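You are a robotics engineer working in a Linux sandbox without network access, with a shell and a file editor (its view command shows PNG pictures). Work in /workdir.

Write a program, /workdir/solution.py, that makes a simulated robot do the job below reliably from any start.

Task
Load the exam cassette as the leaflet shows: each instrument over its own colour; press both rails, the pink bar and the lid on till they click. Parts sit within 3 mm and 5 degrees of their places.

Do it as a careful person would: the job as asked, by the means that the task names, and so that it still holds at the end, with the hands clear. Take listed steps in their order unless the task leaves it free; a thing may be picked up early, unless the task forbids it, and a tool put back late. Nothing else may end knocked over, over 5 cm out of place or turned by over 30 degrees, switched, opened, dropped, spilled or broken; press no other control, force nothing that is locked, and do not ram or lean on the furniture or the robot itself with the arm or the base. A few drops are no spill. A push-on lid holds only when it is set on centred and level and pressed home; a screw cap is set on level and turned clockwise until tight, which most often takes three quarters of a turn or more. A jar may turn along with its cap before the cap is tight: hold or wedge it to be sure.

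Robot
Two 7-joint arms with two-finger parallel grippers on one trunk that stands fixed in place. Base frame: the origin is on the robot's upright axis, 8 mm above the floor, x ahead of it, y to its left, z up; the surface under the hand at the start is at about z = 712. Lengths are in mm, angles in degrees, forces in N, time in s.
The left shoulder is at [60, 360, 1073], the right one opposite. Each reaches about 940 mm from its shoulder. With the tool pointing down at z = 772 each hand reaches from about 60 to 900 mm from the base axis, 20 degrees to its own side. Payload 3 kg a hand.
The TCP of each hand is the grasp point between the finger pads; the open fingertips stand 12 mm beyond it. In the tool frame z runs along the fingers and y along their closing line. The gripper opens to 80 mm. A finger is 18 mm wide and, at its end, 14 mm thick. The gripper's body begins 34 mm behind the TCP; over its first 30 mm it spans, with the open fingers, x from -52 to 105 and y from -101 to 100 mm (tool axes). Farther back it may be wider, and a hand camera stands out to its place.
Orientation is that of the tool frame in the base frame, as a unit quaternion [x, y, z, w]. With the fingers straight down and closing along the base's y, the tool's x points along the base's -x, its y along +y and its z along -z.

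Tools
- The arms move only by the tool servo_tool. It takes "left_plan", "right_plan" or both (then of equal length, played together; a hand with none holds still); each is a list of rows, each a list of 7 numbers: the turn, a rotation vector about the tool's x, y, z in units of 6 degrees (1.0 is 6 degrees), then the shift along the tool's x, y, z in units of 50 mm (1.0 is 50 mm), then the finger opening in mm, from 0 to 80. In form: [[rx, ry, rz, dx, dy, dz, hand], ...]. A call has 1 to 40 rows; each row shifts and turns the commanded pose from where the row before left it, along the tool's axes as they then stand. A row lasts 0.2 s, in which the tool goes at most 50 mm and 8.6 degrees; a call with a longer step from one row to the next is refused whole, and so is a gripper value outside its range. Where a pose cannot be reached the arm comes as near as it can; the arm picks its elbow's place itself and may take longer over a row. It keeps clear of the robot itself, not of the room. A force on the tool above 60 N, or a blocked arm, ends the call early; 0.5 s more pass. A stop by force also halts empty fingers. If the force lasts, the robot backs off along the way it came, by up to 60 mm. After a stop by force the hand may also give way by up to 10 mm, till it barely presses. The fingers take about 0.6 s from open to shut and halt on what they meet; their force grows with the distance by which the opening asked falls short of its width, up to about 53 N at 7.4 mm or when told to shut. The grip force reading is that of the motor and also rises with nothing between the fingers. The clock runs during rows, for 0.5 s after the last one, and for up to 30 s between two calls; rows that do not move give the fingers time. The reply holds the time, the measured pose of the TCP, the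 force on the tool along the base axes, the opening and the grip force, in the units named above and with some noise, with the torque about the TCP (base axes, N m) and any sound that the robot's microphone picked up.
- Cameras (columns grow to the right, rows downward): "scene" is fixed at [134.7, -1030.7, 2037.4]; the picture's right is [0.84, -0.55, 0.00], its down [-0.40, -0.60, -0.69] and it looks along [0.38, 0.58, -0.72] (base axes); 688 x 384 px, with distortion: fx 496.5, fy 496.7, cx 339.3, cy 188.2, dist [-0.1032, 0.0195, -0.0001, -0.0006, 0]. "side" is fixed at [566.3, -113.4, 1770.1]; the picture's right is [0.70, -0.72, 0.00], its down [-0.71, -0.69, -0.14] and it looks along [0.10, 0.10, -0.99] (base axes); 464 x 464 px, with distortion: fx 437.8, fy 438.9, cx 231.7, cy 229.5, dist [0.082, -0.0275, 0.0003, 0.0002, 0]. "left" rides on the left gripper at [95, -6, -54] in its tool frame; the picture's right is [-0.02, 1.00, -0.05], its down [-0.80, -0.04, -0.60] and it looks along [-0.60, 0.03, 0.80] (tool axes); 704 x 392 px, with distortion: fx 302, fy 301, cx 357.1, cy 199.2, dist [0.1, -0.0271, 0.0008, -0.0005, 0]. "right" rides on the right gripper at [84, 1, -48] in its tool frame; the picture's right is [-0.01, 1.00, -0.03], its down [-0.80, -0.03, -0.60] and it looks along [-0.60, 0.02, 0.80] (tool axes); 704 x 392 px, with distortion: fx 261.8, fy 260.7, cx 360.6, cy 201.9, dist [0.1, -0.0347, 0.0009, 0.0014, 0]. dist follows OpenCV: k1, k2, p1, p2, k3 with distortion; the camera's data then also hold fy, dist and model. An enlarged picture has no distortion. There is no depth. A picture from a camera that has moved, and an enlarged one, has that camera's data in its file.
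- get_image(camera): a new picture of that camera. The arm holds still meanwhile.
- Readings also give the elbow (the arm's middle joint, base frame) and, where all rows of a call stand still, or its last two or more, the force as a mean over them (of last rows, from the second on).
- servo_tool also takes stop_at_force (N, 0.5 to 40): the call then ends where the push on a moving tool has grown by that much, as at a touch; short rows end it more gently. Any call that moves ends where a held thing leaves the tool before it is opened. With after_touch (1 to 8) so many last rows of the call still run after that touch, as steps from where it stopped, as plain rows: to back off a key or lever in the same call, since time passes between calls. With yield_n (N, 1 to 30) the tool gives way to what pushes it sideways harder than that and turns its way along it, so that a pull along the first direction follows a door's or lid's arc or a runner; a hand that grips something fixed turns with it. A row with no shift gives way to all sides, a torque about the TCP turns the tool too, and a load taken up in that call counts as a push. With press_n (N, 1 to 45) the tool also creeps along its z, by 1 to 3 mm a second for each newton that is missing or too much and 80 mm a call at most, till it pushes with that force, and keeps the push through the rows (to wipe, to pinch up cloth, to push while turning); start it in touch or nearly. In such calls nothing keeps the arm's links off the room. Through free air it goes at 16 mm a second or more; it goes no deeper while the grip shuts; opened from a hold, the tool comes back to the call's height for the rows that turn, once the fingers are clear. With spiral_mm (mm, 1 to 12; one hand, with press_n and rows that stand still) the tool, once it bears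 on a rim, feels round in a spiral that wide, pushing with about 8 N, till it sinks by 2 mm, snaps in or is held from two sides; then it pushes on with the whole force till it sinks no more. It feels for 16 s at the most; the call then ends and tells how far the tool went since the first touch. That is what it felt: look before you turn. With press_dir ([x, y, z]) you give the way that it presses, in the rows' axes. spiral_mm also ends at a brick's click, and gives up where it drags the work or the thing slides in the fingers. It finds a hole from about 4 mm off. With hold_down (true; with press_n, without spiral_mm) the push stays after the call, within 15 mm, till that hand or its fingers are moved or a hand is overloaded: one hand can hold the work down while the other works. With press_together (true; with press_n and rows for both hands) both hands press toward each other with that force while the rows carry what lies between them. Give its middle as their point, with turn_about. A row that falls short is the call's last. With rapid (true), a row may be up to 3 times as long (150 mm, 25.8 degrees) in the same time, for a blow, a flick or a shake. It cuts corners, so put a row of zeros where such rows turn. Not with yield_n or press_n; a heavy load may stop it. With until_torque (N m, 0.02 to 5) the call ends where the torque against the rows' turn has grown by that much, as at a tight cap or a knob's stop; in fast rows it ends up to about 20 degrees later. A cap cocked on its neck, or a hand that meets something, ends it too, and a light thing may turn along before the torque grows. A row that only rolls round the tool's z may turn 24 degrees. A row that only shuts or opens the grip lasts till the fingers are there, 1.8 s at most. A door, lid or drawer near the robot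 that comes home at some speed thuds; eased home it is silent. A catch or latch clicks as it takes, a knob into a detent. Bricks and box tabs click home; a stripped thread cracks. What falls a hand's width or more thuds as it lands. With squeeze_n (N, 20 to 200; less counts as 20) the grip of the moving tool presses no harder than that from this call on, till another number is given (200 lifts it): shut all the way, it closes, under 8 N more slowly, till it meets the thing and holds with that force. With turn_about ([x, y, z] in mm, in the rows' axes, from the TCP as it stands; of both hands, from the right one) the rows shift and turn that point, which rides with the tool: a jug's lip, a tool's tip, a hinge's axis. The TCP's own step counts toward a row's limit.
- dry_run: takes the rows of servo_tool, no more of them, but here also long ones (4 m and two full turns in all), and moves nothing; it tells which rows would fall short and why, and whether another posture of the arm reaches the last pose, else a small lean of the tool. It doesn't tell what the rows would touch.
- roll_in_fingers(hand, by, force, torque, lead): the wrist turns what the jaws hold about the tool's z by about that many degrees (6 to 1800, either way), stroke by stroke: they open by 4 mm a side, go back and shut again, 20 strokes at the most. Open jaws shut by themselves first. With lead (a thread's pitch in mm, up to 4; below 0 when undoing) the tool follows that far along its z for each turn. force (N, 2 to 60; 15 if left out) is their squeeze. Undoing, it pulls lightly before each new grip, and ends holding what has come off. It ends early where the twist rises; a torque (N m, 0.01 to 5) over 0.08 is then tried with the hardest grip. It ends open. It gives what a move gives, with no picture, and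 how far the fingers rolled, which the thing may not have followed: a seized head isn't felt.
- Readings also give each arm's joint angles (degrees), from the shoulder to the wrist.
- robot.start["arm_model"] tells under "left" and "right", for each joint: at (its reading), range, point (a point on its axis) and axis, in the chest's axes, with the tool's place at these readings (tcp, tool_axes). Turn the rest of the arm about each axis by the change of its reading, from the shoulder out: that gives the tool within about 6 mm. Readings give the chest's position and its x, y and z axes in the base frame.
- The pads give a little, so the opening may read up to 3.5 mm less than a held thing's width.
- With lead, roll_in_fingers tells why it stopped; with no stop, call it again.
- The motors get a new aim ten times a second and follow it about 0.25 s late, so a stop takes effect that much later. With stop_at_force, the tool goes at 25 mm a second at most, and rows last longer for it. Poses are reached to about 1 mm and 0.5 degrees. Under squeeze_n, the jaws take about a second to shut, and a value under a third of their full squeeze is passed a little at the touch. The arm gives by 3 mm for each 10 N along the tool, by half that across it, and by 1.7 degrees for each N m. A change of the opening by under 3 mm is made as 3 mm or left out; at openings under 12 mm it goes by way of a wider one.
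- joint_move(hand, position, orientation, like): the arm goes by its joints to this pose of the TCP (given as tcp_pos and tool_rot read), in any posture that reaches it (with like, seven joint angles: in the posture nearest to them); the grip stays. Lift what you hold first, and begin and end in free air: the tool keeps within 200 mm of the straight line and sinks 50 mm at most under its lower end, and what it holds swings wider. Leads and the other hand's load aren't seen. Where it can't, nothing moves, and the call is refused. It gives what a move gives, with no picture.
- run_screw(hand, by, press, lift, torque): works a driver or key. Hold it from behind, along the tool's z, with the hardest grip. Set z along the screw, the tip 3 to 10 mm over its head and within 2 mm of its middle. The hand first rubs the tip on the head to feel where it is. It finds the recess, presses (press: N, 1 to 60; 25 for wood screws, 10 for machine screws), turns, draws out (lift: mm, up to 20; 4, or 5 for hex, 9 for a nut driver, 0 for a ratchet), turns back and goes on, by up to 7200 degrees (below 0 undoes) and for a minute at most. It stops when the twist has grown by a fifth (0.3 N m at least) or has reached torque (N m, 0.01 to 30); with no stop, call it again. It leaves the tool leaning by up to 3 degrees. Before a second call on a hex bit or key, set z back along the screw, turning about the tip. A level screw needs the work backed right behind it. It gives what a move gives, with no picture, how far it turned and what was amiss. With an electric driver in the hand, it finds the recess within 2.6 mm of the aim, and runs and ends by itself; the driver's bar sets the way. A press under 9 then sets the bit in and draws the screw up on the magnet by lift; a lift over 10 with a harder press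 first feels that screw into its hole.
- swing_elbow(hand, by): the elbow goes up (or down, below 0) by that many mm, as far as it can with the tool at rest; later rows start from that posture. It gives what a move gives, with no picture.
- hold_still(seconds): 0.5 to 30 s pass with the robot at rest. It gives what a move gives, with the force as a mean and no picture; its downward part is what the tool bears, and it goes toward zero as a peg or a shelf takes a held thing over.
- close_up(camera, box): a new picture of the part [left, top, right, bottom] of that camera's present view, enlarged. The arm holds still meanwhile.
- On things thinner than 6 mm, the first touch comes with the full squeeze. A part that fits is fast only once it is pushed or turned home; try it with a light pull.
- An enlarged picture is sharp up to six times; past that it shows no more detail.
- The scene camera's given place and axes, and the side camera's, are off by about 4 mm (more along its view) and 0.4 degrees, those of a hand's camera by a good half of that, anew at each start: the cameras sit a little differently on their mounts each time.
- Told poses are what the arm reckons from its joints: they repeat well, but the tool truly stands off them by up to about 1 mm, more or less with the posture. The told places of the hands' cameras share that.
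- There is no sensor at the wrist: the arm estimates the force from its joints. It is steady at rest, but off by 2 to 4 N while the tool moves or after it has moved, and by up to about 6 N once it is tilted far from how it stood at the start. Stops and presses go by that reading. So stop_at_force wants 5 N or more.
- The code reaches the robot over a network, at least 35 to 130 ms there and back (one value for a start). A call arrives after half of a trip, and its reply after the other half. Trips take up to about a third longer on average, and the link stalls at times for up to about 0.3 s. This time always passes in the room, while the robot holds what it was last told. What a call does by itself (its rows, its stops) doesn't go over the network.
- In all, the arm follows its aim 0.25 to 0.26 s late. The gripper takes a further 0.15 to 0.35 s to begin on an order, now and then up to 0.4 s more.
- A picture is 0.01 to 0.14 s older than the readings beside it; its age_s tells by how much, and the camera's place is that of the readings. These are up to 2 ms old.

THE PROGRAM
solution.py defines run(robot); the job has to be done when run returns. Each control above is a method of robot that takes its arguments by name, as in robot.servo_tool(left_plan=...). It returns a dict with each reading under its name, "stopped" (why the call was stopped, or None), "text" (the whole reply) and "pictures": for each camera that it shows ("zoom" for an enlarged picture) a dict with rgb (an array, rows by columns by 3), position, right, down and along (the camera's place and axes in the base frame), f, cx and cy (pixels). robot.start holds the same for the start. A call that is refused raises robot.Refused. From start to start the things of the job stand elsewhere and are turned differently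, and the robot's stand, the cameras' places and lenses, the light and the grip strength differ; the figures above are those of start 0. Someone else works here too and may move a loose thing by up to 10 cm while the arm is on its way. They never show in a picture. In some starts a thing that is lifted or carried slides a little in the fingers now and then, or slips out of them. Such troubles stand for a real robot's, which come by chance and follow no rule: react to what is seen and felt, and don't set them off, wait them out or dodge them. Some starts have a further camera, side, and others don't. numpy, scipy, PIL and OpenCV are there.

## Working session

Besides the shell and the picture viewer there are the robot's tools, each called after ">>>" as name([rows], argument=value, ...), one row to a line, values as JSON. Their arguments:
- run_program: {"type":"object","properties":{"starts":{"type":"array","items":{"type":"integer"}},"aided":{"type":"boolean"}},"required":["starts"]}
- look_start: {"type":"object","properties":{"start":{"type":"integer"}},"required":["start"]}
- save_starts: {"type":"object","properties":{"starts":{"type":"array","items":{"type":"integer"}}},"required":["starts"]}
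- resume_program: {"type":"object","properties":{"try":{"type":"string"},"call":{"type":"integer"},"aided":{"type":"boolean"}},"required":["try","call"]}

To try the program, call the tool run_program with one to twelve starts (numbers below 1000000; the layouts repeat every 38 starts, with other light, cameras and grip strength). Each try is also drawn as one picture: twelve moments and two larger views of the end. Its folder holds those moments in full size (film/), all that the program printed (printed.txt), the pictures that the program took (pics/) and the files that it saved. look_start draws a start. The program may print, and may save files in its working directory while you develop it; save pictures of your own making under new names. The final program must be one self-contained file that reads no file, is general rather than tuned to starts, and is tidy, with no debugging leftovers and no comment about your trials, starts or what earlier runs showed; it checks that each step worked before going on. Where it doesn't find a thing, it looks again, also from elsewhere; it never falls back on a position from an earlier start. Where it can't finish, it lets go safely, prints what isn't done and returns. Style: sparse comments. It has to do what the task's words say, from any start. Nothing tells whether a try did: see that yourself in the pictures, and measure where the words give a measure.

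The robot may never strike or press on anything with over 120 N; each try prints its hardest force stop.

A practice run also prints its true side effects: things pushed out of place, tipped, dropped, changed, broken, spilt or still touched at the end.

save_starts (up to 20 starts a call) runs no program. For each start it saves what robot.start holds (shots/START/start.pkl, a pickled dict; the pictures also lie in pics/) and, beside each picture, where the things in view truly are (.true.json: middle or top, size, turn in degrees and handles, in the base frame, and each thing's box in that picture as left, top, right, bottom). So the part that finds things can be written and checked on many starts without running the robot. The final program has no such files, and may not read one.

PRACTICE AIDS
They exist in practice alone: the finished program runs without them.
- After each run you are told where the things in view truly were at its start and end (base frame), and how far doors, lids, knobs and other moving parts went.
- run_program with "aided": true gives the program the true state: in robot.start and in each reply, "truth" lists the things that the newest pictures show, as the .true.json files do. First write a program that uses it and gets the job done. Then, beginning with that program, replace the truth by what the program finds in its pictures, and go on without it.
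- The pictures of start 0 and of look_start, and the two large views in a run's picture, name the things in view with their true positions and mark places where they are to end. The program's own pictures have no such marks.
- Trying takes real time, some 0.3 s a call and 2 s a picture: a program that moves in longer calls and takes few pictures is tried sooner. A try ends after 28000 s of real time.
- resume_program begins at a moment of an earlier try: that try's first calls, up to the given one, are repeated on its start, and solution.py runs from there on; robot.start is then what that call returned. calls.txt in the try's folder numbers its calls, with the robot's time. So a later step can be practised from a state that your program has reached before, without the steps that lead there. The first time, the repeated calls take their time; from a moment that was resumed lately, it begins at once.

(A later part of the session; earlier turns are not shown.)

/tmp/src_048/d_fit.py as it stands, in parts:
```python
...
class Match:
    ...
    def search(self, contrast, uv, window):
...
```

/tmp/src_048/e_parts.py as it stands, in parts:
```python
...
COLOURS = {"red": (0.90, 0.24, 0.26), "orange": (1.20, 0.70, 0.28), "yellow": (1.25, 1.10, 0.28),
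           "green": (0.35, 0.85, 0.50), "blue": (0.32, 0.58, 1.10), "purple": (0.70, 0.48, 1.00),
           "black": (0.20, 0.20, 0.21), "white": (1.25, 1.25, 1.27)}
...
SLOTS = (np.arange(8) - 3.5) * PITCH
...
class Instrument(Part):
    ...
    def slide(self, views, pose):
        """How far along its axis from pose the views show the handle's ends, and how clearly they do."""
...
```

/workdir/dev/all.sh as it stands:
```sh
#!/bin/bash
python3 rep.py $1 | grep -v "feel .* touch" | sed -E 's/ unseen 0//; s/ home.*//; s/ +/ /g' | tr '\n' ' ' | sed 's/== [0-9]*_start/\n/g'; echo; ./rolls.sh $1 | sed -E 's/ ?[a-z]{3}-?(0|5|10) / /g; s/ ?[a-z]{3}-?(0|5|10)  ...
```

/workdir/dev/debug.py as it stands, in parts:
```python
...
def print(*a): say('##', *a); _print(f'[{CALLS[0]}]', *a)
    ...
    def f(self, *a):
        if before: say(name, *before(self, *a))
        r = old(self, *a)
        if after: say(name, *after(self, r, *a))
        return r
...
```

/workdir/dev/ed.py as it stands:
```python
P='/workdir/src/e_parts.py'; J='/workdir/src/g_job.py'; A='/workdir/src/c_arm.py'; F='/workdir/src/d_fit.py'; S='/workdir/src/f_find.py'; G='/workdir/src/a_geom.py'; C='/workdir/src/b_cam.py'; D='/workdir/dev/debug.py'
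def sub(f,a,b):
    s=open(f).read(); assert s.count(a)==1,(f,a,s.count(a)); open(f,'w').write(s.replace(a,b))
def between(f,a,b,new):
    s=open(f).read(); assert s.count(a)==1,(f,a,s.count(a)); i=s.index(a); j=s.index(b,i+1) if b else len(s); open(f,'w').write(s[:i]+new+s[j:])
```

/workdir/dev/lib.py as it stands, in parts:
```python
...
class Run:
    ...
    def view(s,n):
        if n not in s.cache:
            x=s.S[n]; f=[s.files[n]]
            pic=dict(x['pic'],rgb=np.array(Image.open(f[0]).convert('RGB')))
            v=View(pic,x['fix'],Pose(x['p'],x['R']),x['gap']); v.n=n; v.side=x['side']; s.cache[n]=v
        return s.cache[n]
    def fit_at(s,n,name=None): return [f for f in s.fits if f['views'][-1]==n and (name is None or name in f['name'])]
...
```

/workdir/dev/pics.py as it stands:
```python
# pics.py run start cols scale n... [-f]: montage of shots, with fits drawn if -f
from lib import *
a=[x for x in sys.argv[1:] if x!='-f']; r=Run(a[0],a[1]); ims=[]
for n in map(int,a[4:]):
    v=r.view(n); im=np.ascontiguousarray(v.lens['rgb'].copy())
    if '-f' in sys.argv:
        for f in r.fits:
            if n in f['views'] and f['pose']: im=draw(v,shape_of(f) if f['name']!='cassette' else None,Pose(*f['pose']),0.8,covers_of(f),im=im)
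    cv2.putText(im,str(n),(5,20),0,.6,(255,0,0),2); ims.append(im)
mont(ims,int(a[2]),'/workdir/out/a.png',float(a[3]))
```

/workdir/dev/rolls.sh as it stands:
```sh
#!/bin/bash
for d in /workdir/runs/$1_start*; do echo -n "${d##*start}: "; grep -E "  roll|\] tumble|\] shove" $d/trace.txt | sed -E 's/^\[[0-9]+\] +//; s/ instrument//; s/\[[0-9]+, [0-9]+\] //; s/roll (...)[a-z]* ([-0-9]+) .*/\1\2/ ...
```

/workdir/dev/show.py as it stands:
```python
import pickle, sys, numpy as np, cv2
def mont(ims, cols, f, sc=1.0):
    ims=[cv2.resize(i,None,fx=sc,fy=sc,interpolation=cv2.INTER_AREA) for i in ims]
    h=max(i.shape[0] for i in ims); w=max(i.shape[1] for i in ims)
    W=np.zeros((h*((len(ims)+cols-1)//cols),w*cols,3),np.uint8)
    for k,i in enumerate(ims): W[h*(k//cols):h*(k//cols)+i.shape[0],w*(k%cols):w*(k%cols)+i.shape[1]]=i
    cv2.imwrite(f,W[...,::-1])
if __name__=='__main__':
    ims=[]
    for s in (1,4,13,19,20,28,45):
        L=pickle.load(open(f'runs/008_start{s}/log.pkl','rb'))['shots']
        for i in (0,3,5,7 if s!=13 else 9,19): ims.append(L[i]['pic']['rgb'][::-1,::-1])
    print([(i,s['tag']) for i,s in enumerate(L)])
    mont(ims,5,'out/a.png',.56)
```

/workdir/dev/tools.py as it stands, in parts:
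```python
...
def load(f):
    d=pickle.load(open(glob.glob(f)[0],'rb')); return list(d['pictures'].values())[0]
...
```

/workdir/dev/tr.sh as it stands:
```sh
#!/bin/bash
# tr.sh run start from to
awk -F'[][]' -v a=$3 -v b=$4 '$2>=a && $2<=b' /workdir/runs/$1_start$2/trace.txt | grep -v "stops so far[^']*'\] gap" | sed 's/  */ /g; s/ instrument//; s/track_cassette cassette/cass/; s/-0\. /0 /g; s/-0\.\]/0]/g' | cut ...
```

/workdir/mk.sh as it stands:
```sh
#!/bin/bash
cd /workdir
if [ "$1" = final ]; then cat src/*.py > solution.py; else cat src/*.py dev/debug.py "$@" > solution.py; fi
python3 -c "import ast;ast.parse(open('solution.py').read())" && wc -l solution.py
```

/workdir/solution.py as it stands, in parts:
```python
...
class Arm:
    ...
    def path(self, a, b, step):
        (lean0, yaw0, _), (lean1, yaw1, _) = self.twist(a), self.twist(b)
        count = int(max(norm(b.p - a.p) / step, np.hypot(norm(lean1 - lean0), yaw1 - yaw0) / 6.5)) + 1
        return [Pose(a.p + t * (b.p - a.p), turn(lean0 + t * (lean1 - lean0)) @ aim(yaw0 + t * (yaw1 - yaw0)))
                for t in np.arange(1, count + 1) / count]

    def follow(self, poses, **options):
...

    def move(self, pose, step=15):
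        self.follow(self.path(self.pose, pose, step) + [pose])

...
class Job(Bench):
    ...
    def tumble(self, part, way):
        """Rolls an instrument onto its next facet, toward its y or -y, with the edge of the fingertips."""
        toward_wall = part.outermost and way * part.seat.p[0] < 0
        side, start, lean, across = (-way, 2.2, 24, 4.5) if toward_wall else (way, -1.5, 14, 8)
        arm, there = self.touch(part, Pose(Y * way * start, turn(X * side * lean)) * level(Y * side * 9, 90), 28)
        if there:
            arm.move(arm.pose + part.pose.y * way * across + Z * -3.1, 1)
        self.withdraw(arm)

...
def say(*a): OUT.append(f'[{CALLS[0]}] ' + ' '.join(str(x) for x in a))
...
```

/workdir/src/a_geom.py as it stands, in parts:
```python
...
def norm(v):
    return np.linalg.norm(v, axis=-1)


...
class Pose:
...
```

>>> run_program(starts=[220,221,222,223,224,225,226,227,228,229,230,231], aided=true)

```text
start 220: the program ran to its end; ended at 801 s after 497 calls; force stops 0; side effects: none; picture: runs/049_start220/film.png
truly, at the start (base frame, mm): mouth mirror middle [777.0, 71.0, 742.0], turned -95.0 degrees; sickle explorer middle [776.0, 164.0, 742.0], turned -95.0 degrees; pocket gauge middle [762.0, 11.0, 742.0], turned -95.0 degrees; gum curette middle [778.0, 194.0, 742.0], turned 85.0 degrees; spoon excavator middle [773.0, 133.0, 742.0], turned -95.0 degrees; amalgam packer middle [764.0, 42.0, 742.0], turned -95.0 degrees; liner applicator middle [781.0, 225.0, 742.0], turned 85.0 degrees; composite paddle middle [770.0, 103.0, 742.0], turned -95.0 degrees; notched rail middle [565.0, -366.0, 736.0], turned 86.0 degrees; notched rail middle [636.0, -375.0, 739.0], turned -95.0 degrees; hold-down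 bar middle [614.0, -100.0, 735.0], turned 89.0 degrees; slotted cassette lid middle [767.0, -387.0, 743.0], turned -95.0 degrees; cassette set-up board middle [739.0, -133.0, 735.0], turned -95.0 degrees; exam cassette middle [762.0, -135.0, 748.0], turned -95.0 degrees
truly, at the end (base frame, mm): sickle explorer middle [766.0, -77.0, 746.0], turned -95.0 degrees; pocket gauge middle [765.0, -100.0, 746.0], turned -95.0 degrees; gum curette middle [763.0, -122.0, 746.0], turned 85.0 degrees; spoon excavator middle [760.0, -144.0, 746.0], turned -95.0 degrees; amalgam packer middle [759.0, -166.0, 746.0], turned -95.0 degrees; liner applicator middle [757.0, -188.0, 746.0], turned 85.0 degrees; composite paddle middle [755.0, -211.0, 746.0], turned -95.0 degrees; notched rail middle [800.0, -136.0, 743.0], turned 85.0 degrees; notched rail middle [721.0, -130.0, 743.0], turned -95.0 degrees; slotted cassette lid middle [761.0, -133.0, 772.0], turned -95.0 degrees
[491] The cassette is loaded and closed.

start 221: the program ran to its end; ended at 890 s after 540 calls; force stops 1, the hardest at 60 N; side effects: none; picture: runs/049_start221/film.png
truly, at the start (base frame, mm): mouth mirror middle [776.0, 185.0, 751.0], turned -82.0 degrees; sickle explorer middle [751.0, 280.0, 751.0], turned 98.0 degrees; pocket gauge middle [775.0, 120.0, 751.0], turned -82.0 degrees; gum curette middle [742.0, 344.0, 751.0], turned -82.0 degrees; spoon excavator middle [756.0, 248.0, 751.0], turned -82.0 degrees; amalgam packer middle [770.0, 152.0, 751.0], turned -82.0 degrees; liner applicator middle [746.0, 312.0, 751.0], turned 98.0 degrees; composite paddle middle [761.0, 216.0, 751.0], turned -82.0 degrees; notched rail middle [696.0, -402.0, 744.0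], turned 104.0 degrees; notched rail middle [742.0, -308.0, 747.0], turned -82.0 degrees; hold-down bar middle [615.0, 59.0, 743.0], turned -72.0 degrees; slotted cassette lid middle [880.0, -288.0, 752.0], turned -82.0 degrees; exam cassette middle [812.0, -30.0, 756.0], turned -82.0 degrees; cassette set-up board middle [788.0, -34.0, 743.0], turned -82.0 degrees
truly, at the end (base frame, mm): sickle explorer middle [803.0, 30.0, 755.0], turned 99.0 degrees; pocket gauge middle [805.0, 7.0, 755.0], turned -82.0 degrees; gum curette middle [809.0, -16.0, 755.0], turned -81.0 degrees; spoon excavator middle [814.0, -39.0, 755.0], turned -82.0 degrees; amalgam packer middle [817.0, -63.0, 755.0], turned -82.0 degrees; liner applicator middle [820.0, -86.0, 755.0], turned 98.0 degrees; composite paddle middle [821.0, -110.0, 755.0], turned -82.0 degrees; notched rail middle [769.0, -34.0, 751.0], turned 99.0 degrees; notched rail middle [852.0, -22.0, 751.0], turned -82.0 degrees; slotted cassette lid middle [811.0, -28.0, 782.0], turned 98.0 degrees
[451] Trying again: the pink bar slipped out.
[534] The cassette is loaded and closed.

start 222: the program ran to its end; ended at 727 s after 456 calls; force stops 0; side effects: none; picture: runs/049_start222/film.png
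truly, at the start (base frame, mm): mouth mirror middle [740.0, 247.0, 746.0], turned -79.0 degrees; sickle explorer middle [712.0, 338.0, 746.0], turned -79.0 degrees; pocket gauge middle [742.0, 183.0, 746.0], turned -79.0 degrees; gum curette middle [700.0, 400.0, 746.0], turned 101.0 degrees; spoon excavator middle [718.0, 307.0, 746.0], turned -79.0 degrees; amalgam packer middle [736.0, 214.0, 746.0], turned -79.0 degrees; liner applicator middle [706.0, 369.0, 746.0], turned 101.0 degrees; composite paddle middle [724.0, 276.0, 746.0], turned -79.0 degrees; notched rail middle [677.0, -248.0, 742.0], turned 96.0 degrees; notched rail middle [649.0, -288.0, 736.0], turned -88.0 degrees; hold-down bar middle [617.0, -7.0, 738.0], turned 107.0 degrees; slotted cassette lid middle [861.0, -210.0, 747.0], turned -79.0 degrees; cassette set-up board middle [761.0, 34.0, 738.0], turned -79.0 degrees; exam cassette middle [784.0, 39.0, 751.0], turned -79.0 degrees
truly, at the end (base frame, mm): mouth mirror middle [779.0, 121.0, 750.0], turned -79.0 degrees; sickle explorer middle [772.0, 96.0, 750.0], turned -79.0 degrees; pocket gauge middle [778.0, 74.0, 750.0], turned -80.0 degrees; gum curette middle [782.0, 51.0, 750.0], turned 101.0 degrees; spoon excavator middle [787.0, 29.0, 750.0], turned -79.0 degrees; amalgam packer middle [790.0, 6.0, 750.0], turned -79.0 degrees; liner applicator middle [795.0, -16.0, 750.0], turned 100.0 degrees; notched rail middle [743.0, 32.0, 746.0], turned 101.0 degrees; notched rail middle [823.0, 47.0, 746.0], turned -79.0 degrees; slotted cassette lid middle [783.0, 40.0, 776.0], turned 101.0 degrees
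[450] The cassette is loaded and closed.

start 223: the program ran to its end; ended at 864 s after 535 calls; force stops 0; side effects: none; picture: runs/049_start223/film.png
truly, at the start (base frame, mm): mouth mirror middle [756.0, 139.0, 743.0], turned -80.0 degrees; sickle explorer middle [729.0, 233.0, 743.0], turned 100.0 degrees; pocket gauge middle [756.0, 73.0, 743.0], turned -80.0 degrees; gum curette middle [718.0, 297.0, 743.0], turned 100.0 degrees; spoon excavator middle [735.0, 201.0, 743.0], turned -80.0 degrees; amalgam packer middle [751.0, 105.0, 743.0], turned -80.0 degrees; liner applicator middle [724.0, 265.0, 743.0], turned 100.0 degrees; composite paddle middle [740.0, 169.0, 743.0], turned -80.0 degrees; notched rail middle [656.0, -360.0, 735.0], turned 101.0 degrees; notched rail middle [732.0, -358.0, 739.0], turned -80.0 degrees; hold-down bar middle [642.0, -171.0, 735.0], turned -79.0 degrees; slotted cassette lid middle [870.0, -335.0, 743.0], turned -80.0 degrees; cassette set-up board middle [772.0, -81.0, 735.0], turned -80.0 degrees; exam cassette middle [796.0, -77.0, 748.0], turned -80.0 degrees
truly, at the end (base frame, mm): mouth mirror middle [794.0, 6.0, 747.0], turned -81.0 degrees; sickle explorer middle [788.0, -20.0, 747.0], turned 99.0 degrees; pocket gauge middle [791.0, -43.0, 747.0], turned -81.0 degrees; gum curette middle [795.0, -66.0, 747.0], turned 99.0 degrees; spoon excavator middle [799.0, -90.0, 747.0], turned -81.0 degrees; amalgam packer middle [803.0, -113.0, 747.0], turned -81.0 degrees; liner applicator middle [806.0, -136.0, 747.0], turned 99.0 degrees; composite paddle middle [810.0, -160.0, 747.0], turned -81.0 degrees; notched rail middle [755.0, -85.0, 743.0], turned 99.0 degrees;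 notched rail middle [838.0, -71.0, 743.0], turned -81.0 degrees; hold-down bar middle [797.0, -78.0, 759.0], turned -81.0 degrees; slotted cassette lid middle [797.0, -78.0, 774.0], turned 99.0 degrees
[529] The cassette is loaded and closed.

start 224: the program ran to its end; ended at 908 s after 505 calls; force stops 0; side effects: none; picture: runs/049_start224/film.png
truly, at the start (base frame, mm): mouth mirror middle [806.0, 116.0, 742.0], turned -81.0 degrees; sickle explorer middle [781.0, 209.0, 742.0], turned -81.0 degrees; pocket gauge middle [805.0, 52.0, 742.0], turned -81.0 degrees; gum curette middle [771.0, 271.0, 742.0], turned 99.0 degrees; spoon excavator middle [785.0, 177.0, 742.0], turned -81.0 degrees; amalgam packer middle [800.0, 84.0, 742.0], turned -81.0 degrees; liner applicator middle [776.0, 240.0, 742.0], turned 99.0 degrees; composite paddle middle [790.0, 146.0, 742.0], turned -81.0 degrees; notched rail middle [732.0, -374.0, 738.0], turned 99.0 degrees; notched rail middle [778.0, -367.0, 738.0], turned -81.0 degrees; hold-down bar middle [664.0, -64.0, 735.0], turned 96.0 degrees; slotted cassette lid middle [912.0, -345.0, 743.0], turned -81.0 degrees; cassette set-up board middle [819.0, -98.0, 735.0], turned -81.0 degrees; exam cassette middle [843.0, -94.0, 748.0], turned -81.0 degrees
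truly, at the end (base frame, mm): mouth mirror middle [841.0, -14.0, 746.0], turned -81.0 degrees; sickle explorer middle [834.0, -38.0, 746.0], turned -81.0 degrees; pocket gauge middle [836.0, -61.0, 746.0], turned -81.0 degrees; gum curette middle [841.0, -84.0, 746.0], turned 99.0 degrees; spoon excavator middle [844.0, -106.0, 746.0], turned -81.0 degrees; liner applicator middle [852.0, -152.0, 746.0], turned 99.0 degrees; composite paddle middle [855.0, -174.0, 746.0], turned -81.0 degrees; notched rail middle [803.0, -101.0, 742.0], turned 99.0 degrees; notched rail middle [883.0, -88.0, 742.0], turned -81.0 degrees; hold-down bar middle [843.0, -95.0, 758.0], turned 99.0 degrees; slotted cassette lid middle [843.0, -95.0, 773.0], turned -81.0 degrees
[499] The cassette is loaded and closed.

start 225: the program ran to its end; ended at 711 s after 449 calls; force stops 0; side effects: none; picture: runs/049_start225/film.png
truly, at the start (base frame, mm): mouth mirror middle [827.0, 213.0, 741.0], turned -96.0 degrees; sickle explorer middle [831.0, 345.0, 741.0], turned -96.0 degrees; pocket gauge middle [809.0, 148.0, 741.0], turned -96.0 degrees; gum curette middle [834.0, 377.0, 741.0], turned 84.0 degrees; spoon excavator middle [823.0, 279.0, 741.0], turned -96.0 degrees; amalgam packer middle [812.0, 181.0, 741.0], turned -96.0 degrees; liner applicator middle [827.0, 312.0, 741.0], turned 84.0 degrees; composite paddle middle [820.0, 247.0, 741.0], turned -96.0 degrees; notched rail middle [601.0, -221.0, 733.0], turned -79.0 degrees; notched rail middle [665.0, -264.0, 737.0], turned -96.0 degrees; hold-down bar middle [649.0, 156.0, 733.0], turned 88.0 degrees; slotted cassette lid middle [806.0, -279.0, 741.0], turned -96.0 degrees; exam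 cassette middle [806.0, -8.0, 746.0], turned -96.0 degrees; cassette set-up board middle [782.0, -6.0, 733.0], turned -96.0 degrees
truly, at the end (base frame, mm): mouth mirror middle [824.0, 76.0, 745.0], turned -96.0 degrees; sickle explorer middle [811.0, 53.0, 745.0], turned -96.0 degrees; pocket gauge middle [809.0, 29.0, 745.0], turned -96.0 degrees; gum curette middle [805.0, 5.0, 745.0], turned 84.0 degrees; spoon excavator middle [803.0, -19.0, 745.0], turned -96.0 degrees; liner applicator middle [797.0, -66.0, 745.0], turned 83.0 degrees; notched rail middle [762.0, -2.0, 741.0], turned -96.0 degrees; notched rail middle [846.0, -11.0, 741.0], turned -96.0 degrees; slotted cassette lid middle [804.0, -7.0, 772.0], turned 84.0 degrees
[443] The cassette is loaded and closed.

start 226: the program ran to its end; ended at 899 s after 539 calls; force stops 0; side effects: none; picture: runs/049_start226/film.png
truly, at the start (base frame, mm): mouth mirror middle [797.0, 145.0, 748.0], turned -95.0 degrees; sickle explorer middle [795.0, 240.0, 748.0], turned -95.0 degrees; pocket gauge middle [781.0, 83.0, 748.0], turned -95.0 degrees; gum curette middle [798.0, 271.0, 748.0], turned 85.0 degrees; spoon excavator middle [792.0, 208.0, 748.0], turned -95.0 degrees; amalgam packer middle [784.0, 115.0, 748.0], turned -95.0 degrees; liner applicator middle [800.0, 302.0, 748.0], turned 85.0 degrees; composite paddle middle [789.0, 177.0, 748.0], turned -95.0 degrees; notched rail middle [599.0, -286.0, 745.0], turned 84.0 degrees; notched rail middle [653.0, -312.0, 745.0], turned -95.0 degrees; hold-down bar middle [558.0, -175.0, 733.0], turned 89.0 degrees; slotted cassette lid middle [788.0, -324.0, 749.0], turned -95.0 degrees; exam cassette middle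 [782.0, -66.0, 754.0], turned -95.0 degrees; cassette set-up board middle [758.0, -64.0, 741.0], turned -95.0 degrees
truly, at the end (base frame, mm): sickle explorer middle [787.0, -12.0, 752.0], turned -95.0 degrees; pocket gauge middle [784.0, -35.0, 752.0], turned -95.0 degrees; gum curette middle [782.0, -57.0, 752.0], turned 85.0 degrees; spoon excavator middle [779.0, -80.0, 752.0], turned -95.0 degrees; amalgam packer middle [779.0, -103.0, 752.0], turned -95.0 degrees; notched rail middle [821.0, -72.0, 748.0], turned 85.0 degrees; notched rail middle [741.0, -65.0, 748.0], turned -95.0 degrees; slotted cassette lid middle [781.0, -69.0, 778.0], turned -95.0 degrees
[533] The cassette is loaded and closed.

start 227: the program ran to its end; ended at 713 s after 424 calls; force stops 0; side effects: none; picture: runs/049_start227/film.png
truly, at the start (base frame, mm): mouth mirror middle [794.0, 24.0, 741.0], turned -93.0 degrees; sickle explorer middle [789.0, 117.0, 741.0], turned -93.0 degrees; pocket gauge middle [780.0, -38.0, 741.0], turned -93.0 degrees; gum curette middle [791.0, 148.0, 741.0], turned 87.0 degrees; spoon excavator middle [787.0, 86.0, 741.0], turned -93.0 degrees; amalgam packer middle [782.0, -7.0, 741.0], turned -93.0 degrees; liner applicator middle [793.0, 179.0, 741.0], turned 87.0 degrees; composite paddle middle [785.0, 55.0, 741.0], turned -93.0 degrees; notched rail middle [612.0, -442.0, 738.0], turned 83.0 degrees; notched rail middle [665.0, -432.0, 738.0], turned -93.0 degrees; hold-down bar middle [568.0, -138.0, 726.0], turned 86.0 degrees; slotted cassette lid middle [798.0, -440.0, 742.0], turned -93.0 degrees; cassette set-up board middle [762.0, -184.0, 734.0], turned -93.0 degrees; exam cassette middle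 [785.0, -185.0, 746.0], turned -93.0 degrees
truly, at the end (base frame, mm): mouth mirror middle [799.0, -106.0, 745.0], turned -94.0 degrees; sickle explorer middle [787.0, -128.0, 745.0], turned -93.0 degrees; pocket gauge middle [787.0, -151.0, 745.0], turned -93.0 degrees; gum curette middle [785.0, -174.0, 745.0], turned 87.0 degrees; spoon excavator middle [784.0, -196.0, 745.0], turned -93.0 degrees; amalgam packer middle [783.0, -218.0, 745.0], turned -94.0 degrees; liner applicator middle [780.0, -241.0, 745.0], turned 86.0 degrees; notched rail middle [824.0, -187.0, 741.0], turned 87.0 degrees; notched rail middle [745.0, -182.0, 741.0], turned -93.0 degrees; slotted cassette lid middle [784.0, -185.0, 771.0], turned -93.0 degrees
[418] The cassette is loaded and closed.

start 228: the program ran to its end; ended at 825 s after 487 calls; force stops 0; side effects: none; picture: runs/049_start228/film.png
truly, at the start (base frame, mm): mouth mirror middle [774.0, 184.0, 733.0], turned -76.0 degrees; sickle explorer middle [740.0, 274.0, 733.0], turned 104.0 degrees; pocket gauge middle [780.0, 120.0, 733.0], turned -76.0 degrees; gum curette middle [733.0, 305.0, 733.0], turned 104.0 degrees; spoon excavator middle [748.0, 243.0, 733.0], turned -76.0 degrees; amalgam packer middle [772.0, 151.0, 733.0], turned -76.0 degrees; liner applicator middle [725.0, 335.0, 733.0], turned 104.0 degrees; composite paddle middle [756.0, 212.0, 733.0], turned -76.0 degrees; notched rail middle [730.0, -314.0, 726.0], turned 110.0 degrees; notched rail middle [792.0, -301.0, 729.0], turned -76.0 degrees; hold-down bar middle [688.0, -94.0, 725.0], turned 104.0 degrees; slotted cassette lid middle [924.0, -267.0, 733.0], turned -76.0 degrees; cassette set-up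 board middle [808.0, -28.0, 725.0], turned -76.0 degrees; exam cassette middle [831.0, -22.0, 738.0], turned -76.0 degrees
truly, at the end (base frame, mm): sickle explorer middle [815.0, 34.0, 737.0], turned 105.0 degrees; pocket gauge middle [821.0, 12.0, 737.0], turned -76.0 degrees; gum curette middle [827.0, -10.0, 737.0], turned 105.0 degrees; spoon excavator middle [834.0, -32.0, 737.0], turned -76.0 degrees; amalgam packer middle [838.0, -55.0, 737.0], turned -76.0 degrees; composite paddle middle [849.0, -100.0, 737.0], turned -75.0 degrees; notched rail middle [790.0, -32.0, 733.0], turned 104.0 degrees; notched rail middle [869.0, -11.0, 733.0], turned -76.0 degrees; hold-down bar middle [829.0, -21.0, 748.0], turned 104.0 degrees; slotted cassette lid middle [829.0, -21.0, 763.0], turned -76.0 degrees
[481] The cassette is loaded and closed.

start 229: the program ran to its end; ended at 847 s after 503 calls; force stops 0; side effects: none; picture: runs/049_start229/film.png
truly, at the start (base frame, mm): mouth mirror middle [795.0, 37.0, 743.0], turned -91.0 degrees; sickle explorer middle [787.0, 130.0, 743.0], turned -91.0 degrees; pocket gauge middle [783.0, -25.0, 743.0], turned -91.0 degrees; gum curette middle [787.0, 161.0, 743.0], turned 89.0 degrees; spoon excavator middle [786.0, 99.0, 743.0], turned -91.0 degrees; amalgam packer middle [784.0, 6.0, 743.0], turned -91.0 degrees; liner applicator middle [788.0, 192.0, 743.0], turned 89.0 degrees; composite paddle middle [785.0, 68.0, 743.0], turned -91.0 degrees; notched rail middle [594.0, -434.0, 729.0], turned 86.0 degrees; notched rail middle [682.0, -424.0, 740.0], turned -91.0 degrees; hold-down bar middle [599.0, -183.0, 733.0], turned 74.0 degrees; slotted cassette lid middle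 [816.0, -427.0, 744.0], turned -91.0 degrees; cassette set-up board middle [770.0, -172.0, 736.0], turned -91.0 degrees; exam cassette middle [794.0, -172.0, 749.0], turned -91.0 degrees
truly, at the end (base frame, mm): mouth mirror middle [805.0, -93.0, 747.0], turned -91.0 degrees; sickle explorer middle [795.0, -115.0, 747.0], turned -91.0 degrees; pocket gauge middle [794.0, -138.0, 747.0], turned -92.0 degrees; gum curette middle [794.0, -161.0, 747.0], turned 89.0 degrees; spoon excavator middle [792.0, -182.0, 747.0], turned -91.0 degrees; liner applicator middle [791.0, -228.0, 747.0], turned 89.0 degrees; notched rail middle [752.0, -171.0, 743.0], turned 89.0 degrees; notched rail middle [832.0, -173.0, 743.0], turned -91.0 degrees; slotted cassette lid middle [792.0, -172.0, 773.0], turned -91.0 degrees
[497] The cassette is loaded and closed.

start 230: the program ran to its end; ended at 926 s after 518 calls; force stops 0; side effects: none; picture: runs/049_start230/film.png
truly, at the start (base frame, mm): mouth mirror middle [793.0, 73.0, 737.0], turned -86.0 degrees; sickle explorer middle [776.0, 165.0, 737.0], turned -86.0 degrees; pocket gauge middle [787.0, 11.0, 737.0], turned -86.0 degrees; gum curette middle [771.0, 227.0, 737.0], turned 94.0 degrees; spoon excavator middle [778.0, 134.0, 737.0], turned -86.0 degrees; amalgam packer middle [785.0, 42.0, 737.0], turned -86.0 degrees; liner applicator middle [774.0, 196.0, 737.0], turned 94.0 degrees; composite paddle middle [780.0, 103.0, 737.0], turned -86.0 degrees; notched rail middle [668.0, -409.0, 734.0], turned 92.0 degrees; notched rail middle [634.0, -419.0, 723.0], turned -83.0 degrees; hold-down bar middle [587.0, -59.0, 723.0], turned 90.0 degrees; slotted cassette lid middle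 [858.0, -384.0, 738.0], turned -86.0 degrees; cassette set-up board middle [788.0, -136.0, 730.0], turned -86.0 degrees; exam cassette middle [812.0, -134.0, 743.0], turned -86.0 degrees
truly, at the end (base frame, mm): sickle explorer middle [805.0, -78.0, 741.0], turned -85.0 degrees; pocket gauge middle [807.0, -101.0, 741.0], turned -86.0 degrees; gum curette middle [809.0, -123.0, 741.0], turned 95.0 degrees; spoon excavator middle [810.0, -146.0, 741.0], turned -86.0 degrees; liner applicator middle [814.0, -191.0, 741.0], turned 94.0 degrees; notched rail middle [849.0, -131.0, 738.0], turned 94.0 degrees; notched rail middle [770.0, -138.0, 738.0], turned -86.0 degrees; slotted cassette lid middle [810.0, -135.0, 767.0], turned -86.0 degrees
[116] Trying again: the rail is no longer where it was.
[512] The cassette is loaded and closed.

start 231: the program ran to its end; ended at 875 s after 491 calls; force stops 0; side effects: none; picture: runs/049_start231/film.png
truly, at the start (base frame, mm): mouth mirror middle [807.0, 65.0, 735.0], turned -92.0 degrees; sickle explorer middle [799.0, 160.0, 735.0], turned -92.0 degrees; pocket gauge middle [795.0, 3.0, 735.0], turned -92.0 degrees; gum curette middle [800.0, 191.0, 735.0], turned -92.0 degrees; spoon excavator middle [798.0, 128.0, 735.0], turned -92.0 degrees; amalgam packer middle [796.0, 34.0, 735.0], turned -92.0 degrees; liner applicator middle [801.0, 223.0, 735.0], turned -92.0 degrees; composite paddle middle [797.0, 97.0, 735.0], turned -92.0 degrees; notched rail middle [629.0, -487.0, 728.0], turned 90.0 degrees; notched rail middle [692.0, -401.0, 731.0], turned -92.0 degrees; hold-down bar middle [646.0, -151.0, 727.0], turned -91.0 degrees; slotted cassette lid middle [827.0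, -405.0, 735.0], turned -92.0 degrees
truly, at the end (base frame, mm): sickle explorer middle [806.0, -88.0, 739.0], turned -91.0 degrees; pocket gauge middle [805.0, -112.0, 739.0], turned -91.0 degrees; gum curette middle [805.0, -134.0, 739.0], turned -91.0 degrees; spoon excavator middle [805.0, -157.0, 739.0], turned -91.0 degrees; amalgam packer middle [803.0, -180.0, 739.0], turned -91.0 degrees; composite paddle middle [802.0, -225.0, 739.0], turned -91.0 degrees; notched rail middle [764.0, -145.0, 735.0], turned 89.0 degrees; notched rail middle [845.0, -147.0, 735.0], turned -91.0 degrees; slotted cassette lid middle [804.0, -146.0, 765.0], turned -91.0 degrees
[485] The cassette is loaded and closed.
```

```bash
cd /workdir/dev; ./all.sh 049 | cut -c1-420; ./tr.sh 049 221 445 520 210 | grep -v "settle\|feel\|fit\|fingers" | head -40; grep -h "press .*True" ../runs/04[0189]_*/trace.txt | grep -v "press 2 " | awk '{print $3}' | sort -n | uniq -c
```

```text
220  [102] fit check_hold rail [101, 102] 0.75 x1 [-2.4 0.3 0.4] [-1.1 -0.2 -0.2]  [128] fit track_cassette cassette [126, 128] 0.80 x1 [ 0.3 2.8 -0. ] [-0. -0. -0.4]  [347] fit track_cassette cassette [347] 0.59 x1 [-0.8 1.6 0. ] [-0. -0. -0.1]  [493] SCORE (1.2, 0, 'gauge') (1.2, 0, 'applicator') yaw 0 
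221  [126] fit check_hold rail [126] 0.78 x1 [-0.6 -0.1 -1.4] [ 0. -2.2 -0.2]  [417] text right ['stops so far: 1, the hardest at 60 N', 'stopped in row 10 (right hand): the force on the tool passed its limit at 60 N (the readings are from after the stop); the commande  [451] text left ['stops so far: 1, the hardest at 60 N', 'stopped in row 5 (left hand): the held thing left the tool; the commanded pose is now the m
222  [89] fit check_hold rail [89] 0.78 x16 [ 1.9 0.9 -0.5] [ 0.5 0.2 -0.6]  [452] SCORE (1.9, 0, 'excavator') (1.7, 1, 'gauge') yaw 1 
223  [70] fit inspect rail [68, 70] 0.33 x1 [-3.9 -4.1 0.8] [-25.1 2.7 2.5]  [531] SCORE (0.8, 0, 'mirror') (0.7, 0, 'rail') yaw 0 
224  [296] fit pick purple instrument [296] 1.00 x1 [ 2.1 0.3 -0. ] [ 0. -0. 0.1]  [501] SCORE (1.6, 0, 'gauge') (1.2, 0, 'paddle') yaw 0 
225  [445] SCORE (1.4, 0, 'paddle') (1.4, 0, 'gauge') yaw 1 
226  [44] fit inspect pink bar [42, 44] 0.61 x9 [ 8.2 -2.9 -14.8] [88.3 0.7 -0. ]  [64] fit inspect pink bar [62, 64] 0.68 x9 [-4.2 -2.9 -7.7] [-0.9 -0.6 0.2]  [535] SCORE (1.3, 0, 'paddle') (1.1, 0, 'packer') yaw 0 
227  [420] SCORE (1.4, 0, 'rail') (1.2, 1, 'packer') yaw 1 
228  [483] SCORE (2.3, 0, 'excavator') (1.5, 1, 'explorer') yaw 1 
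229  [124] feel right pick 4.9 STOP [ 0.1 -0.3 4.9]  [133] fit check_hold rail [132, 133] 0.67 x30 [-0.7 -7.5 0.7] [-0.8 -0.2 -6. ]  [362] fit pick white instrument [362] 0.97 x1 [ 2.1 -0.2 0. ] [-0. 0. -0.1]  [465] fit check_hold lid [465] 0.74 x30 [ 0.2 -0.1 -5.8] [ 0.1 0. -0.3]  [499] SCORE (2.1, 0, 'explorer') (1.8, 0, 'curette') yaw 1 
230  [51] fit check_hold pink bar [51] 0.91 x30 [0.1 0.1 1.8] [-0. -2.2 0.1]  [116] fit pick rail [116] 0.08 x1 [ 0.7 -0. -0.2] [-0. -0.2 0. ]  [116] ## Trying again: the rail is no longer where it was.  [132] feel right pick 5.3 STOP [-0.5 0.1 5.3]  [514] SCORE (1.8, 0, 'mirror') (1.6, 0, 'rail') yaw 1 
231  [93] fit check_hold rail [93] 0.84 x1 [ 0.9 -0.4 -0. ] [-2.3 0. 0.4]  [154] fit track_cassette cassette [152, 154] 0.86 x1 [ 0.4 -3.5 0. ] [-0. 0. -0.1]  [336] fit pick white instrument [336] 1.00 x1 [2.1 0.4 0. ] [-0. -0. 0.1]  [487] SCORE (1.4, 0, 'paddle') (1.3, 0, 'explorer') yaw 0 
220: red25 Tred1 
221: red45 ora45 Tred1 ora45 Tora1 
223: red25 ora-25 Tred1 red-30 ora-25 Tred-1 red45 ora-20 Tred1 ora-15 
224: red-45 gre-15 Tred-1 gre-15 
226: Swhi-2.9 
229: blu-45 Tblu-1 
230: red30 Tred1 
231: yel25 Tyel1 
[451] text left ['stops so far: 1, the hardest at 60 N', 'stopped in row 5 (left hand): the held thing left the tool; the commanded pose is now the measured one'] gap 0.0
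[451] ## Trying again: the pink bar slipped out.
[455] fetch_cassette True [ -0.3 -129.9 0. ] yaw -0 tilt 0
[459] seat_under pink bar False [-232.3 -42.1 -23.5] [ 0.7 0. -0.1]
[459] pick pink bar [-232.6 -171.9 5.5] yaw 180 tilt 1 strain 0.0 left lean 0 yaw -82 at [-31.5 0. 9.7]
[471] press 12 -0.5 False [0.3, -0.4, 11.8]
[472] press 2 0.4 False [-0.4, -0.1, 3.0]
[473] let_go pink bar [ -0.4 -129.4 30.5] yaw 180 tilt 0
[479] seat_under pink bar True [-0.3 0 1.1] [ 0.6 -0.1 0.1]
[482] press 12 -0.3 False [-1.8, -0.9, 13.2]
[483] press 22 -1.1 True [0.7, -0.6, 21.9]
[484] press 2 0.1 True [-1.6, -0.8, 1.7]
[489] seat_under pink bar True [-0.8 0.1 0.4] [ 0.2 0. -0.1]
[495] seat_under lid False [266.4 159.5 -30. ] [-0.3 0.2 0.2]
[497] fetch_cassette True [ -0.2 -129.9 0. ] yaw 0 tilt 0
[497] pick lid [265.5 29.2 19.2] yaw -90 tilt 0 strain 1.4 right lean 14 yaw 189 at [-1.4 0. 5.5]
[507] press 12 -0.2 False [-1.0, 0.8, 9.9]
[508] press 2 0.2 False [-1.0, 0.3, 0.2]
[509] let_go lid [ 0.1 -130. 51.2] yaw 90 tilt 0
[515] seat_under lid True [0. 0. 1.] [0.2 0. 0. ]
[518] press 12 -0.6 False [-1.7, -0.3, 13.0]
[519] press 22 -0.4 True [-1.5, 0.3, 23.0]
[520] press 2 0.0 True [-1.5, -0.8, 2.8]
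     36 12
     33 22
     34 32
     37 39
      1 45
```

```bash
cd /workdir/dev; export OMP_NUM_THREADS=1; ./tr.sh 049 221 395 445 260 | grep -v "slide" | head -30; grep SCORE ../runs/049_start221/trace.txt; python3 - <<'E'
from lib import *
r=Run('049',221)
for j in r.L['joints']:
    if 413<j[0]<420 or 431<j[0]<438: print(j[0],j[1],j[3].round(1),j[5],j[4][:,2].round(2))
E
echo; ./tr.sh 049 226 40 72 | grep -v "settle\|feel\|fingers"; echo;  ./tr.sh 049 229 118 140 | grep -v "settle"
```

```text
[398] fit cass [396, 398] 0.67 x1 [-0.1 0. 0 ] [0 0. 0]
[414] roll red [403, 411] -10 0.76 shift -0.5 true -0.0
[414] roll orange [404, 412] 45 0.89 shift -0.3 true 0.1
[414] roll yellow [405, 413] -5 0.84 shift 0.0 true 0.7
[414] roll green [406, 414] 0 0.89 shift 0.7 true 1.3
[414] tumble orange 1.0
[416] feel right touch 5.0 [-0.5 1. 5. ]
[417] text right ['stops so far: 1, the hardest at 60 N', 'stopped in row 10 (right hand): the force on the tool passed its limit at 60 N (the readings are from after the stop); the commanded pose is now the measured one'] gap 28.3
[422] fit cass [420, 422] 0.67 x1 [ 0. -0.1 0 ] [0 0. 0]
[438] roll red [427, 435] 0 0.76 shift -1.8 true -0.9
[438] roll orange [428, 436] 5 0.86 shift 1.5 true 2.0
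[438] roll yellow [429, 437] -5 0.85 shift 0.2 true 0.6
[438] roll green [430, 438] 0 0.89 shift 0.7 true 1.2
[444] fit inspect pink bar [442, 444] 0.97 x1 [ 0.7 -0.2 -0.1] [ 0.5 -0.3 -0.7]
[444] seat_under pink bar False [-228.9 -40.1 -23.4] [ 0.3 -0.2 -0.5]
[444] pick pink bar [-228.8 -170.4 5.7] yaw 180 tilt 0 strain 0.0 left lean 0 yaw -82 at [-31.5 0 9.7]
[536] SCORE (3.2, 0, 'mirror') (1.5, 0, 'paddle') yaw 1 unseen 0 home [-1.8 -0.9]
415 right [674.4  13.7 794.4] [-2.5, 1.2, 0.7] [-0.03  0.23 -0.97]
416 right [674.9  14.6 774.8] [-0.7, 1.6, 7.0] [-0.03  0.24 -0.97]
417 right [674.   20.9 770.7] [-0.5, -0.2, 3.2] [-0.03  0.24 -0.97]
418 right [673.5  21.4 802. ] [-0.8, -0.4, -1.2] [-0.04  0.24 -0.97]
419 right [668.9  27.5 860.6] [-1.0, 0.7, -0.1] [-0. -0. -1.]
432 left [450.  449.5 950. ] [-0.4, -0.1, -0.3] [ 0.  0. -1.]
433 right [762.1 -86.  843.4] [-2.0, 0.7, 0.6] [-0.  0. -1.]

[40] fit cass [40] 1.00 x1 [ 0.5 -0.1 0. ] [ 0. 0. -0.1]
[44] fit inspect pink bar [42, 44] 0.61 x9 [ 8.2 -2.9 -14.8] [88.3 0.7 0 ]
[64] fit inspect pink bar [62, 64] 0.68 x9 [-4.2 -2.9 -7.7] [-0.9 -0.6 0.2]
[64] set_aside pink bar
[64] pick pink bar [ 129.6 -213.2 -2.4] yaw 184 tilt 1 strain 0.0 right lean 1 yaw 89 at [-30.5 0 9.7]
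[66] fit pick pink bar [66] 1.00 x1 [ 0.7 -0.1 0 ] [ 0. 0 0.1]
[71] fit check_hold pink bar [71] 0.96 x1 [ 0.3 0 0.1] [0. 0.3 0.1]

[120] fit inspect rail [118, 120] 0.88 x1 [-0.6 0.7 0.2] [ 0.2 -0.1 -0.1]
[120] fit inspect rail [118, 120] 0.88 x1 [0 0. 0] [0. 0. 0.]
[120] seat_under rail False [266.2 -29.7 -14.6] [89.8 -1.8 -2.2]
[120] pick rail [ 267.5 -192.3 -1.9] yaw 177 tilt 90 strain 0.0 right lean 0 yaw 86 at [-67.9 0 8.5]
[122] fit pick rail [122] 0.97 x1 [-0.3 0. -0.2] [0. 0. 0.]
[123] feel right pick 0.5 [ 0.3 -0.3 0.6]
[124] feel right pick 4.9 STOP [ 0.1 -0.3 4.9]
[126] fingers right 0 16.8 [ 0. 0 -0.1] [0. 0. 0.]
[126] hand_over right
[128] fit check_hold rail [128] 0.90 x1 [ 0.6 -0.2 0.1] [ 0.8 -0.1 0.2]
[133] fit check_hold rail [132, 133] 0.67 x30 [-0.7 -7.5 0.7] [-0.8 -0.2 -6. ]
[135] feel left hand_over -0.3 [-0.5 -0.2 -0.9]
[136] fingers left 0 10.6 [-0.2 -0.1 -0.1] [0. 0. 0.]
[137] fingers right 45 44.8 [-0.2 0. 0 ] [0. 0. 0.]
```

```bash
cd /workdir/dev; export OMP_NUM_THREADS=1; ls ../runs/049_start221 ../runs/049_start221/film; ls ../runs/049_start221/pics | tail -12; python3 pics.py 049 221 2 1 396 422 487 489
```

```text
../runs/049_start221:
calls.txt
film
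film.png
log.pkl
pics
printed.txt
solution.py
trace.txt

../runs/049_start221/film:
00_0s.png
01_43s.png
02_72s.png
03_117s.png
04_166s.png
05_234s.png
06_291s.png
07_404s.png
08_559s.png
09_729s.png
10_813s.png
11_890s.png
584_right.json
584_right.png
586_right.json
586_right.png
589_scene.json
589_scene.png
590_right.json
590_right.png
591_left.json
591_left.png
592_side.json
592_side.png
```

View /workdir/out/a.png

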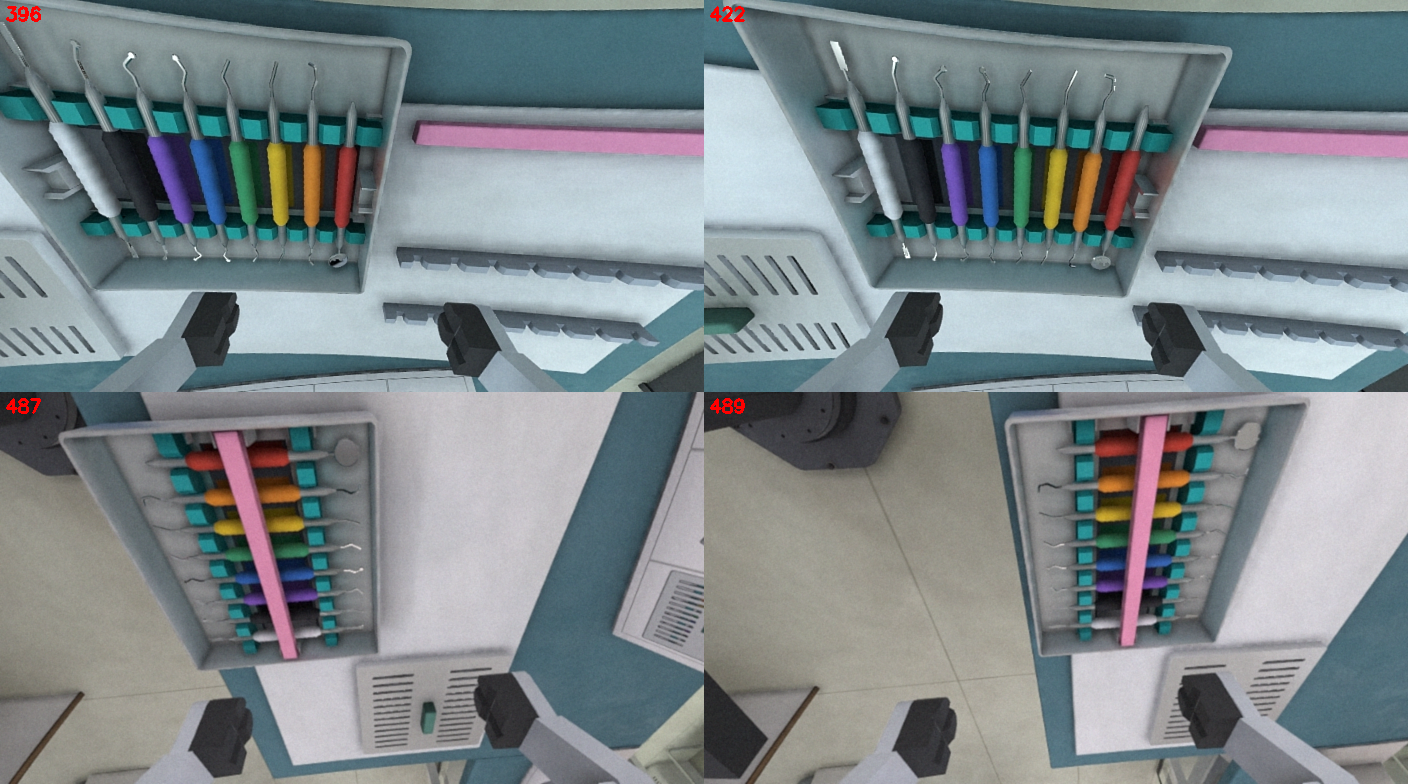

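```bash
cd /workdir/dev; export OMP_NUM_THREADS=1; cat > t13.py <<'E'
from lib import *
for run in sys.argv[1:]:
  for d in sorted(glob.glob(f'../runs/{run}_*')):
    st=d.split('start')[1]; r=Run(run,st)
    fb=[f for f in r.fits if f['name']=='pink bar' and f['who']=='inspect'][-1]; fc=r.fit_at(fb['views'][-1],'cassette')
    if not fc: continue
    C=Pose(*fc[0]['pose']); V=[r.view(n) for n in fb['views']]; last={}
    for l in open(d+'/trace.txt'):
        m=re.search(r'roll (\w+) instrument \[.*\] (\S+) (\S+) shift (\S+)',l)
        if m: last[m[1]]=float(m[4])
    out=[]
    for c,s in zip(COLOURS,SLOTS):
        p=Instrument(fb['k'],c,s); out.append(f'{last[c]:4.1f}>{p.slide(V,C*p.seats[0])[0]:4.1f}')
    print(st,' | '.join(out))
E
python3 t13.py 049 048
```

```text
220  0.8> 0.5 |  1.0> 0.8 |  1.8> 1.5 |  1.3> 1.0 |  0.3> 0.0 |  1.0> 0.8 |  1.5> 1.2 |  1.7> 1.5
221 -1.8>-1.5 |  1.5> 1.5 |  0.2> 0.2 |  0.7> 0.8 |  1.5> 1.5 |  1.7> 1.8 |  0.8> 1.0 | -1.8>-1.8
222  0.2> 0.0 | -0.5>-0.5 |  0.5> 0.5 |  0.7> 0.8 |  1.5> 1.2 |  0.0> 0.0 |  1.5> 1.5 |  1.5> 1.5
223 -0.0> 0.2 |  0.8> 0.8 |  0.3> 0.5 |  0.2> 0.2 |  0.7> 0.8 |  0.7> 1.0 | -0.7>-0.8 | -0.2>-0.2
224  1.0> 1.0 |  0.2> 0.2 | -0.8>-0.8 |  0.0> 0.0 | -0.2>-0.2 | -0.0> 0.0 |  0.3> 0.2 |  0.0>-0.2
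225  0.5> 0.5 |  0.7> 1.0 |  1.5> 1.5 | -0.2>-0.2 |  0.8> 1.0 |  0.8> 0.8 |  0.0> 0.2 | -0.5>-0.2
226  0.3> 0.2 |  1.0> 1.2 | -0.0> 0.2 |  0.5> 0.5 | -0.3>-0.2 |  1.0> 1.2 | -0.3>-0.2 | -0.8>-0.8
227 -0.8>-0.8 | -0.3>-0.2 |  1.0> 1.0 |  0.3> 0.2 | -0.0> 0.0 |  1.0> 1.0 | -1.0>-1.0 | -1.0>-1.0
228 -0.0> 0.2 |  0.5> 0.5 |  0.5> 0.8 |  0.5> 0.8 |  1.5> 1.5 | -0.2> 0.0 | -1.0>-0.8 | -1.0>-0.5
229 -0.0> 0.0 |  1.5> 1.5 |  0.5> 0.8 |  1.5> 1.5 | -0.5>-0.5 |  0.0>-0.2 | -0.3>-0.2 | -0.3>-0.2
230 -0.8>-0.5 | -0.0> 0.0 | -0.2> 0.0 |  0.5> 0.2 | -0.5>-0.2 | -0.2> 0.0 |  0.0> 0.0 | -0.7>-0.5
231 -0.8>-0.5 |  0.0> 0.0 | -0.2>-0.2 |  0.8> 0.5 |  1.0> 1.0 | -0.0> 0.0 | -0.5>-0.5 | -0.2>-0.5
213  1.0> 1.2 |  1.5> 1.8 |  0.5> 0.5 |  0.8> 0.8 |  1.3> 1.2 |  0.5> 0.5 |  0.5> 0.5 |  1.8> 1.5
215 -1.0>-1.0 | -0.2>-0.2 |  0.3> 0.0 |  0.5> 0.5 |  1.0> 0.8 |  0.5> 0.5 | -1.2>-1.2 |  0.2> 0.5
216 -1.0>-1.2 | -0.5>-0.5 | -0.5>-0.5 | -1.2>-1.5 |  0.3> 0.2 | -0.2> 0.0 |  0.0> 0.0 | -1.0>-1.0
217  1.0> 0.8 | -0.2>-0.2 |  0.0> 0.0 |  1.2> 1.2 | -0.3>-0.2 | -1.0>-1.0 | -0.3> 0.0 |  0.3> 0.2
218  0.5> 0.5 |  0.5> 0.5 |  0.5> 0.5 | -0.0> 0.2 |  0.5> 0.5 |  0.7> 0.8 |  0.0> 0.2 |  0.8> 0.5
219  1.0> 1.2 |  1.0> 1.2 |  1.5> 1.8 |  0.5> 0.5 | -1.0>-0.8 |  0.7> 1.0 |  0.0> 0.0 |  1.3> 1.5
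```

```bash
cd /workdir/dev; export OMP_NUM_THREADS=1; python3 - <<'E'
import glob,pickle,re,numpy as np
rows=[]
for d in sorted(glob.glob('../runs/04[01346789]_*')):
    try: L=pickle.load(open(d+'/log.pkl','rb'))
    except Exception: continue
    J={j[0]:j for j in L['joints']}
    for l in open(d+'/trace.txt'):
        m=re.match(r'\[(\d+)\] tumble (\w+) instrument (\S+)',l)
        if m:
            n=int(m[1]); ks=[k for k in range(n+1,n+7) if k in J]
            rows.append((round(max(np.linalg.norm(J[k][5]) for k in ks)),m[2][:3]+m[3][:-2],d[8:].replace('_start',':')))
print(len(rows),[r[0] for r in sorted(rows)]); print(sorted(rows)[-6:])
E
grep -l "passed its limit" ../runs/0[34]*/trace.txt
```

```text
67 [1, 2, 2, 2, 2, 2, 2, 2, 2, 2, 2, 2, 2, 2, 2, 2, 2, 2, 2, 3, 3, 3, 3, 3, 3, 3, 3, 3, 3, 3, 3, 3, 3, 3, 3, 3, 3, 3, 3, 3, 3, 4, 4, 4, 4, 4, 4, 4, 5, 5, 5, 5, 5, 5, 5, 5, 6, 7, 7, 7, 7, 7, 7, 8, 9, 9, 13]
[(7, 'red1', '049:223'), (7, 'whi-1', '041:207'), (8, 'red1', '048:213'), (9, 'red1', '041:139'), (9, 'red1', '049:220'), (13, 'whi-1', '041:207')]
../runs/042_start204/trace.txt
../runs/049_start221/trace.txt
```

```bash
cd /workdir/dev; python3 - <<'E'
from ed import *
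sub(A,'''    def move(self, pose, step=15):
        self.follow(self.path(self.pose, pose, step) + [pose])''','''    def move(self, pose, step=15, **options):
        self.follow(self.path(self.pose, pose, step) + [pose], **options)''')
sub(J,'''+ Z * -3.1, 1)''','''+ Z * -3.1, 1, stop_at_force=20)''')
E
cd ..; cp -r src /tmp/src_050; ./mk.sh final; python3 -c "import solution"; grep -c "pickle\|truth\|say(" solution.py; md5sum solution.py
```

```text
1647 solution.py
0
0512d9c8c48bd8640d8d81fbc01ef64a  solution.py
```

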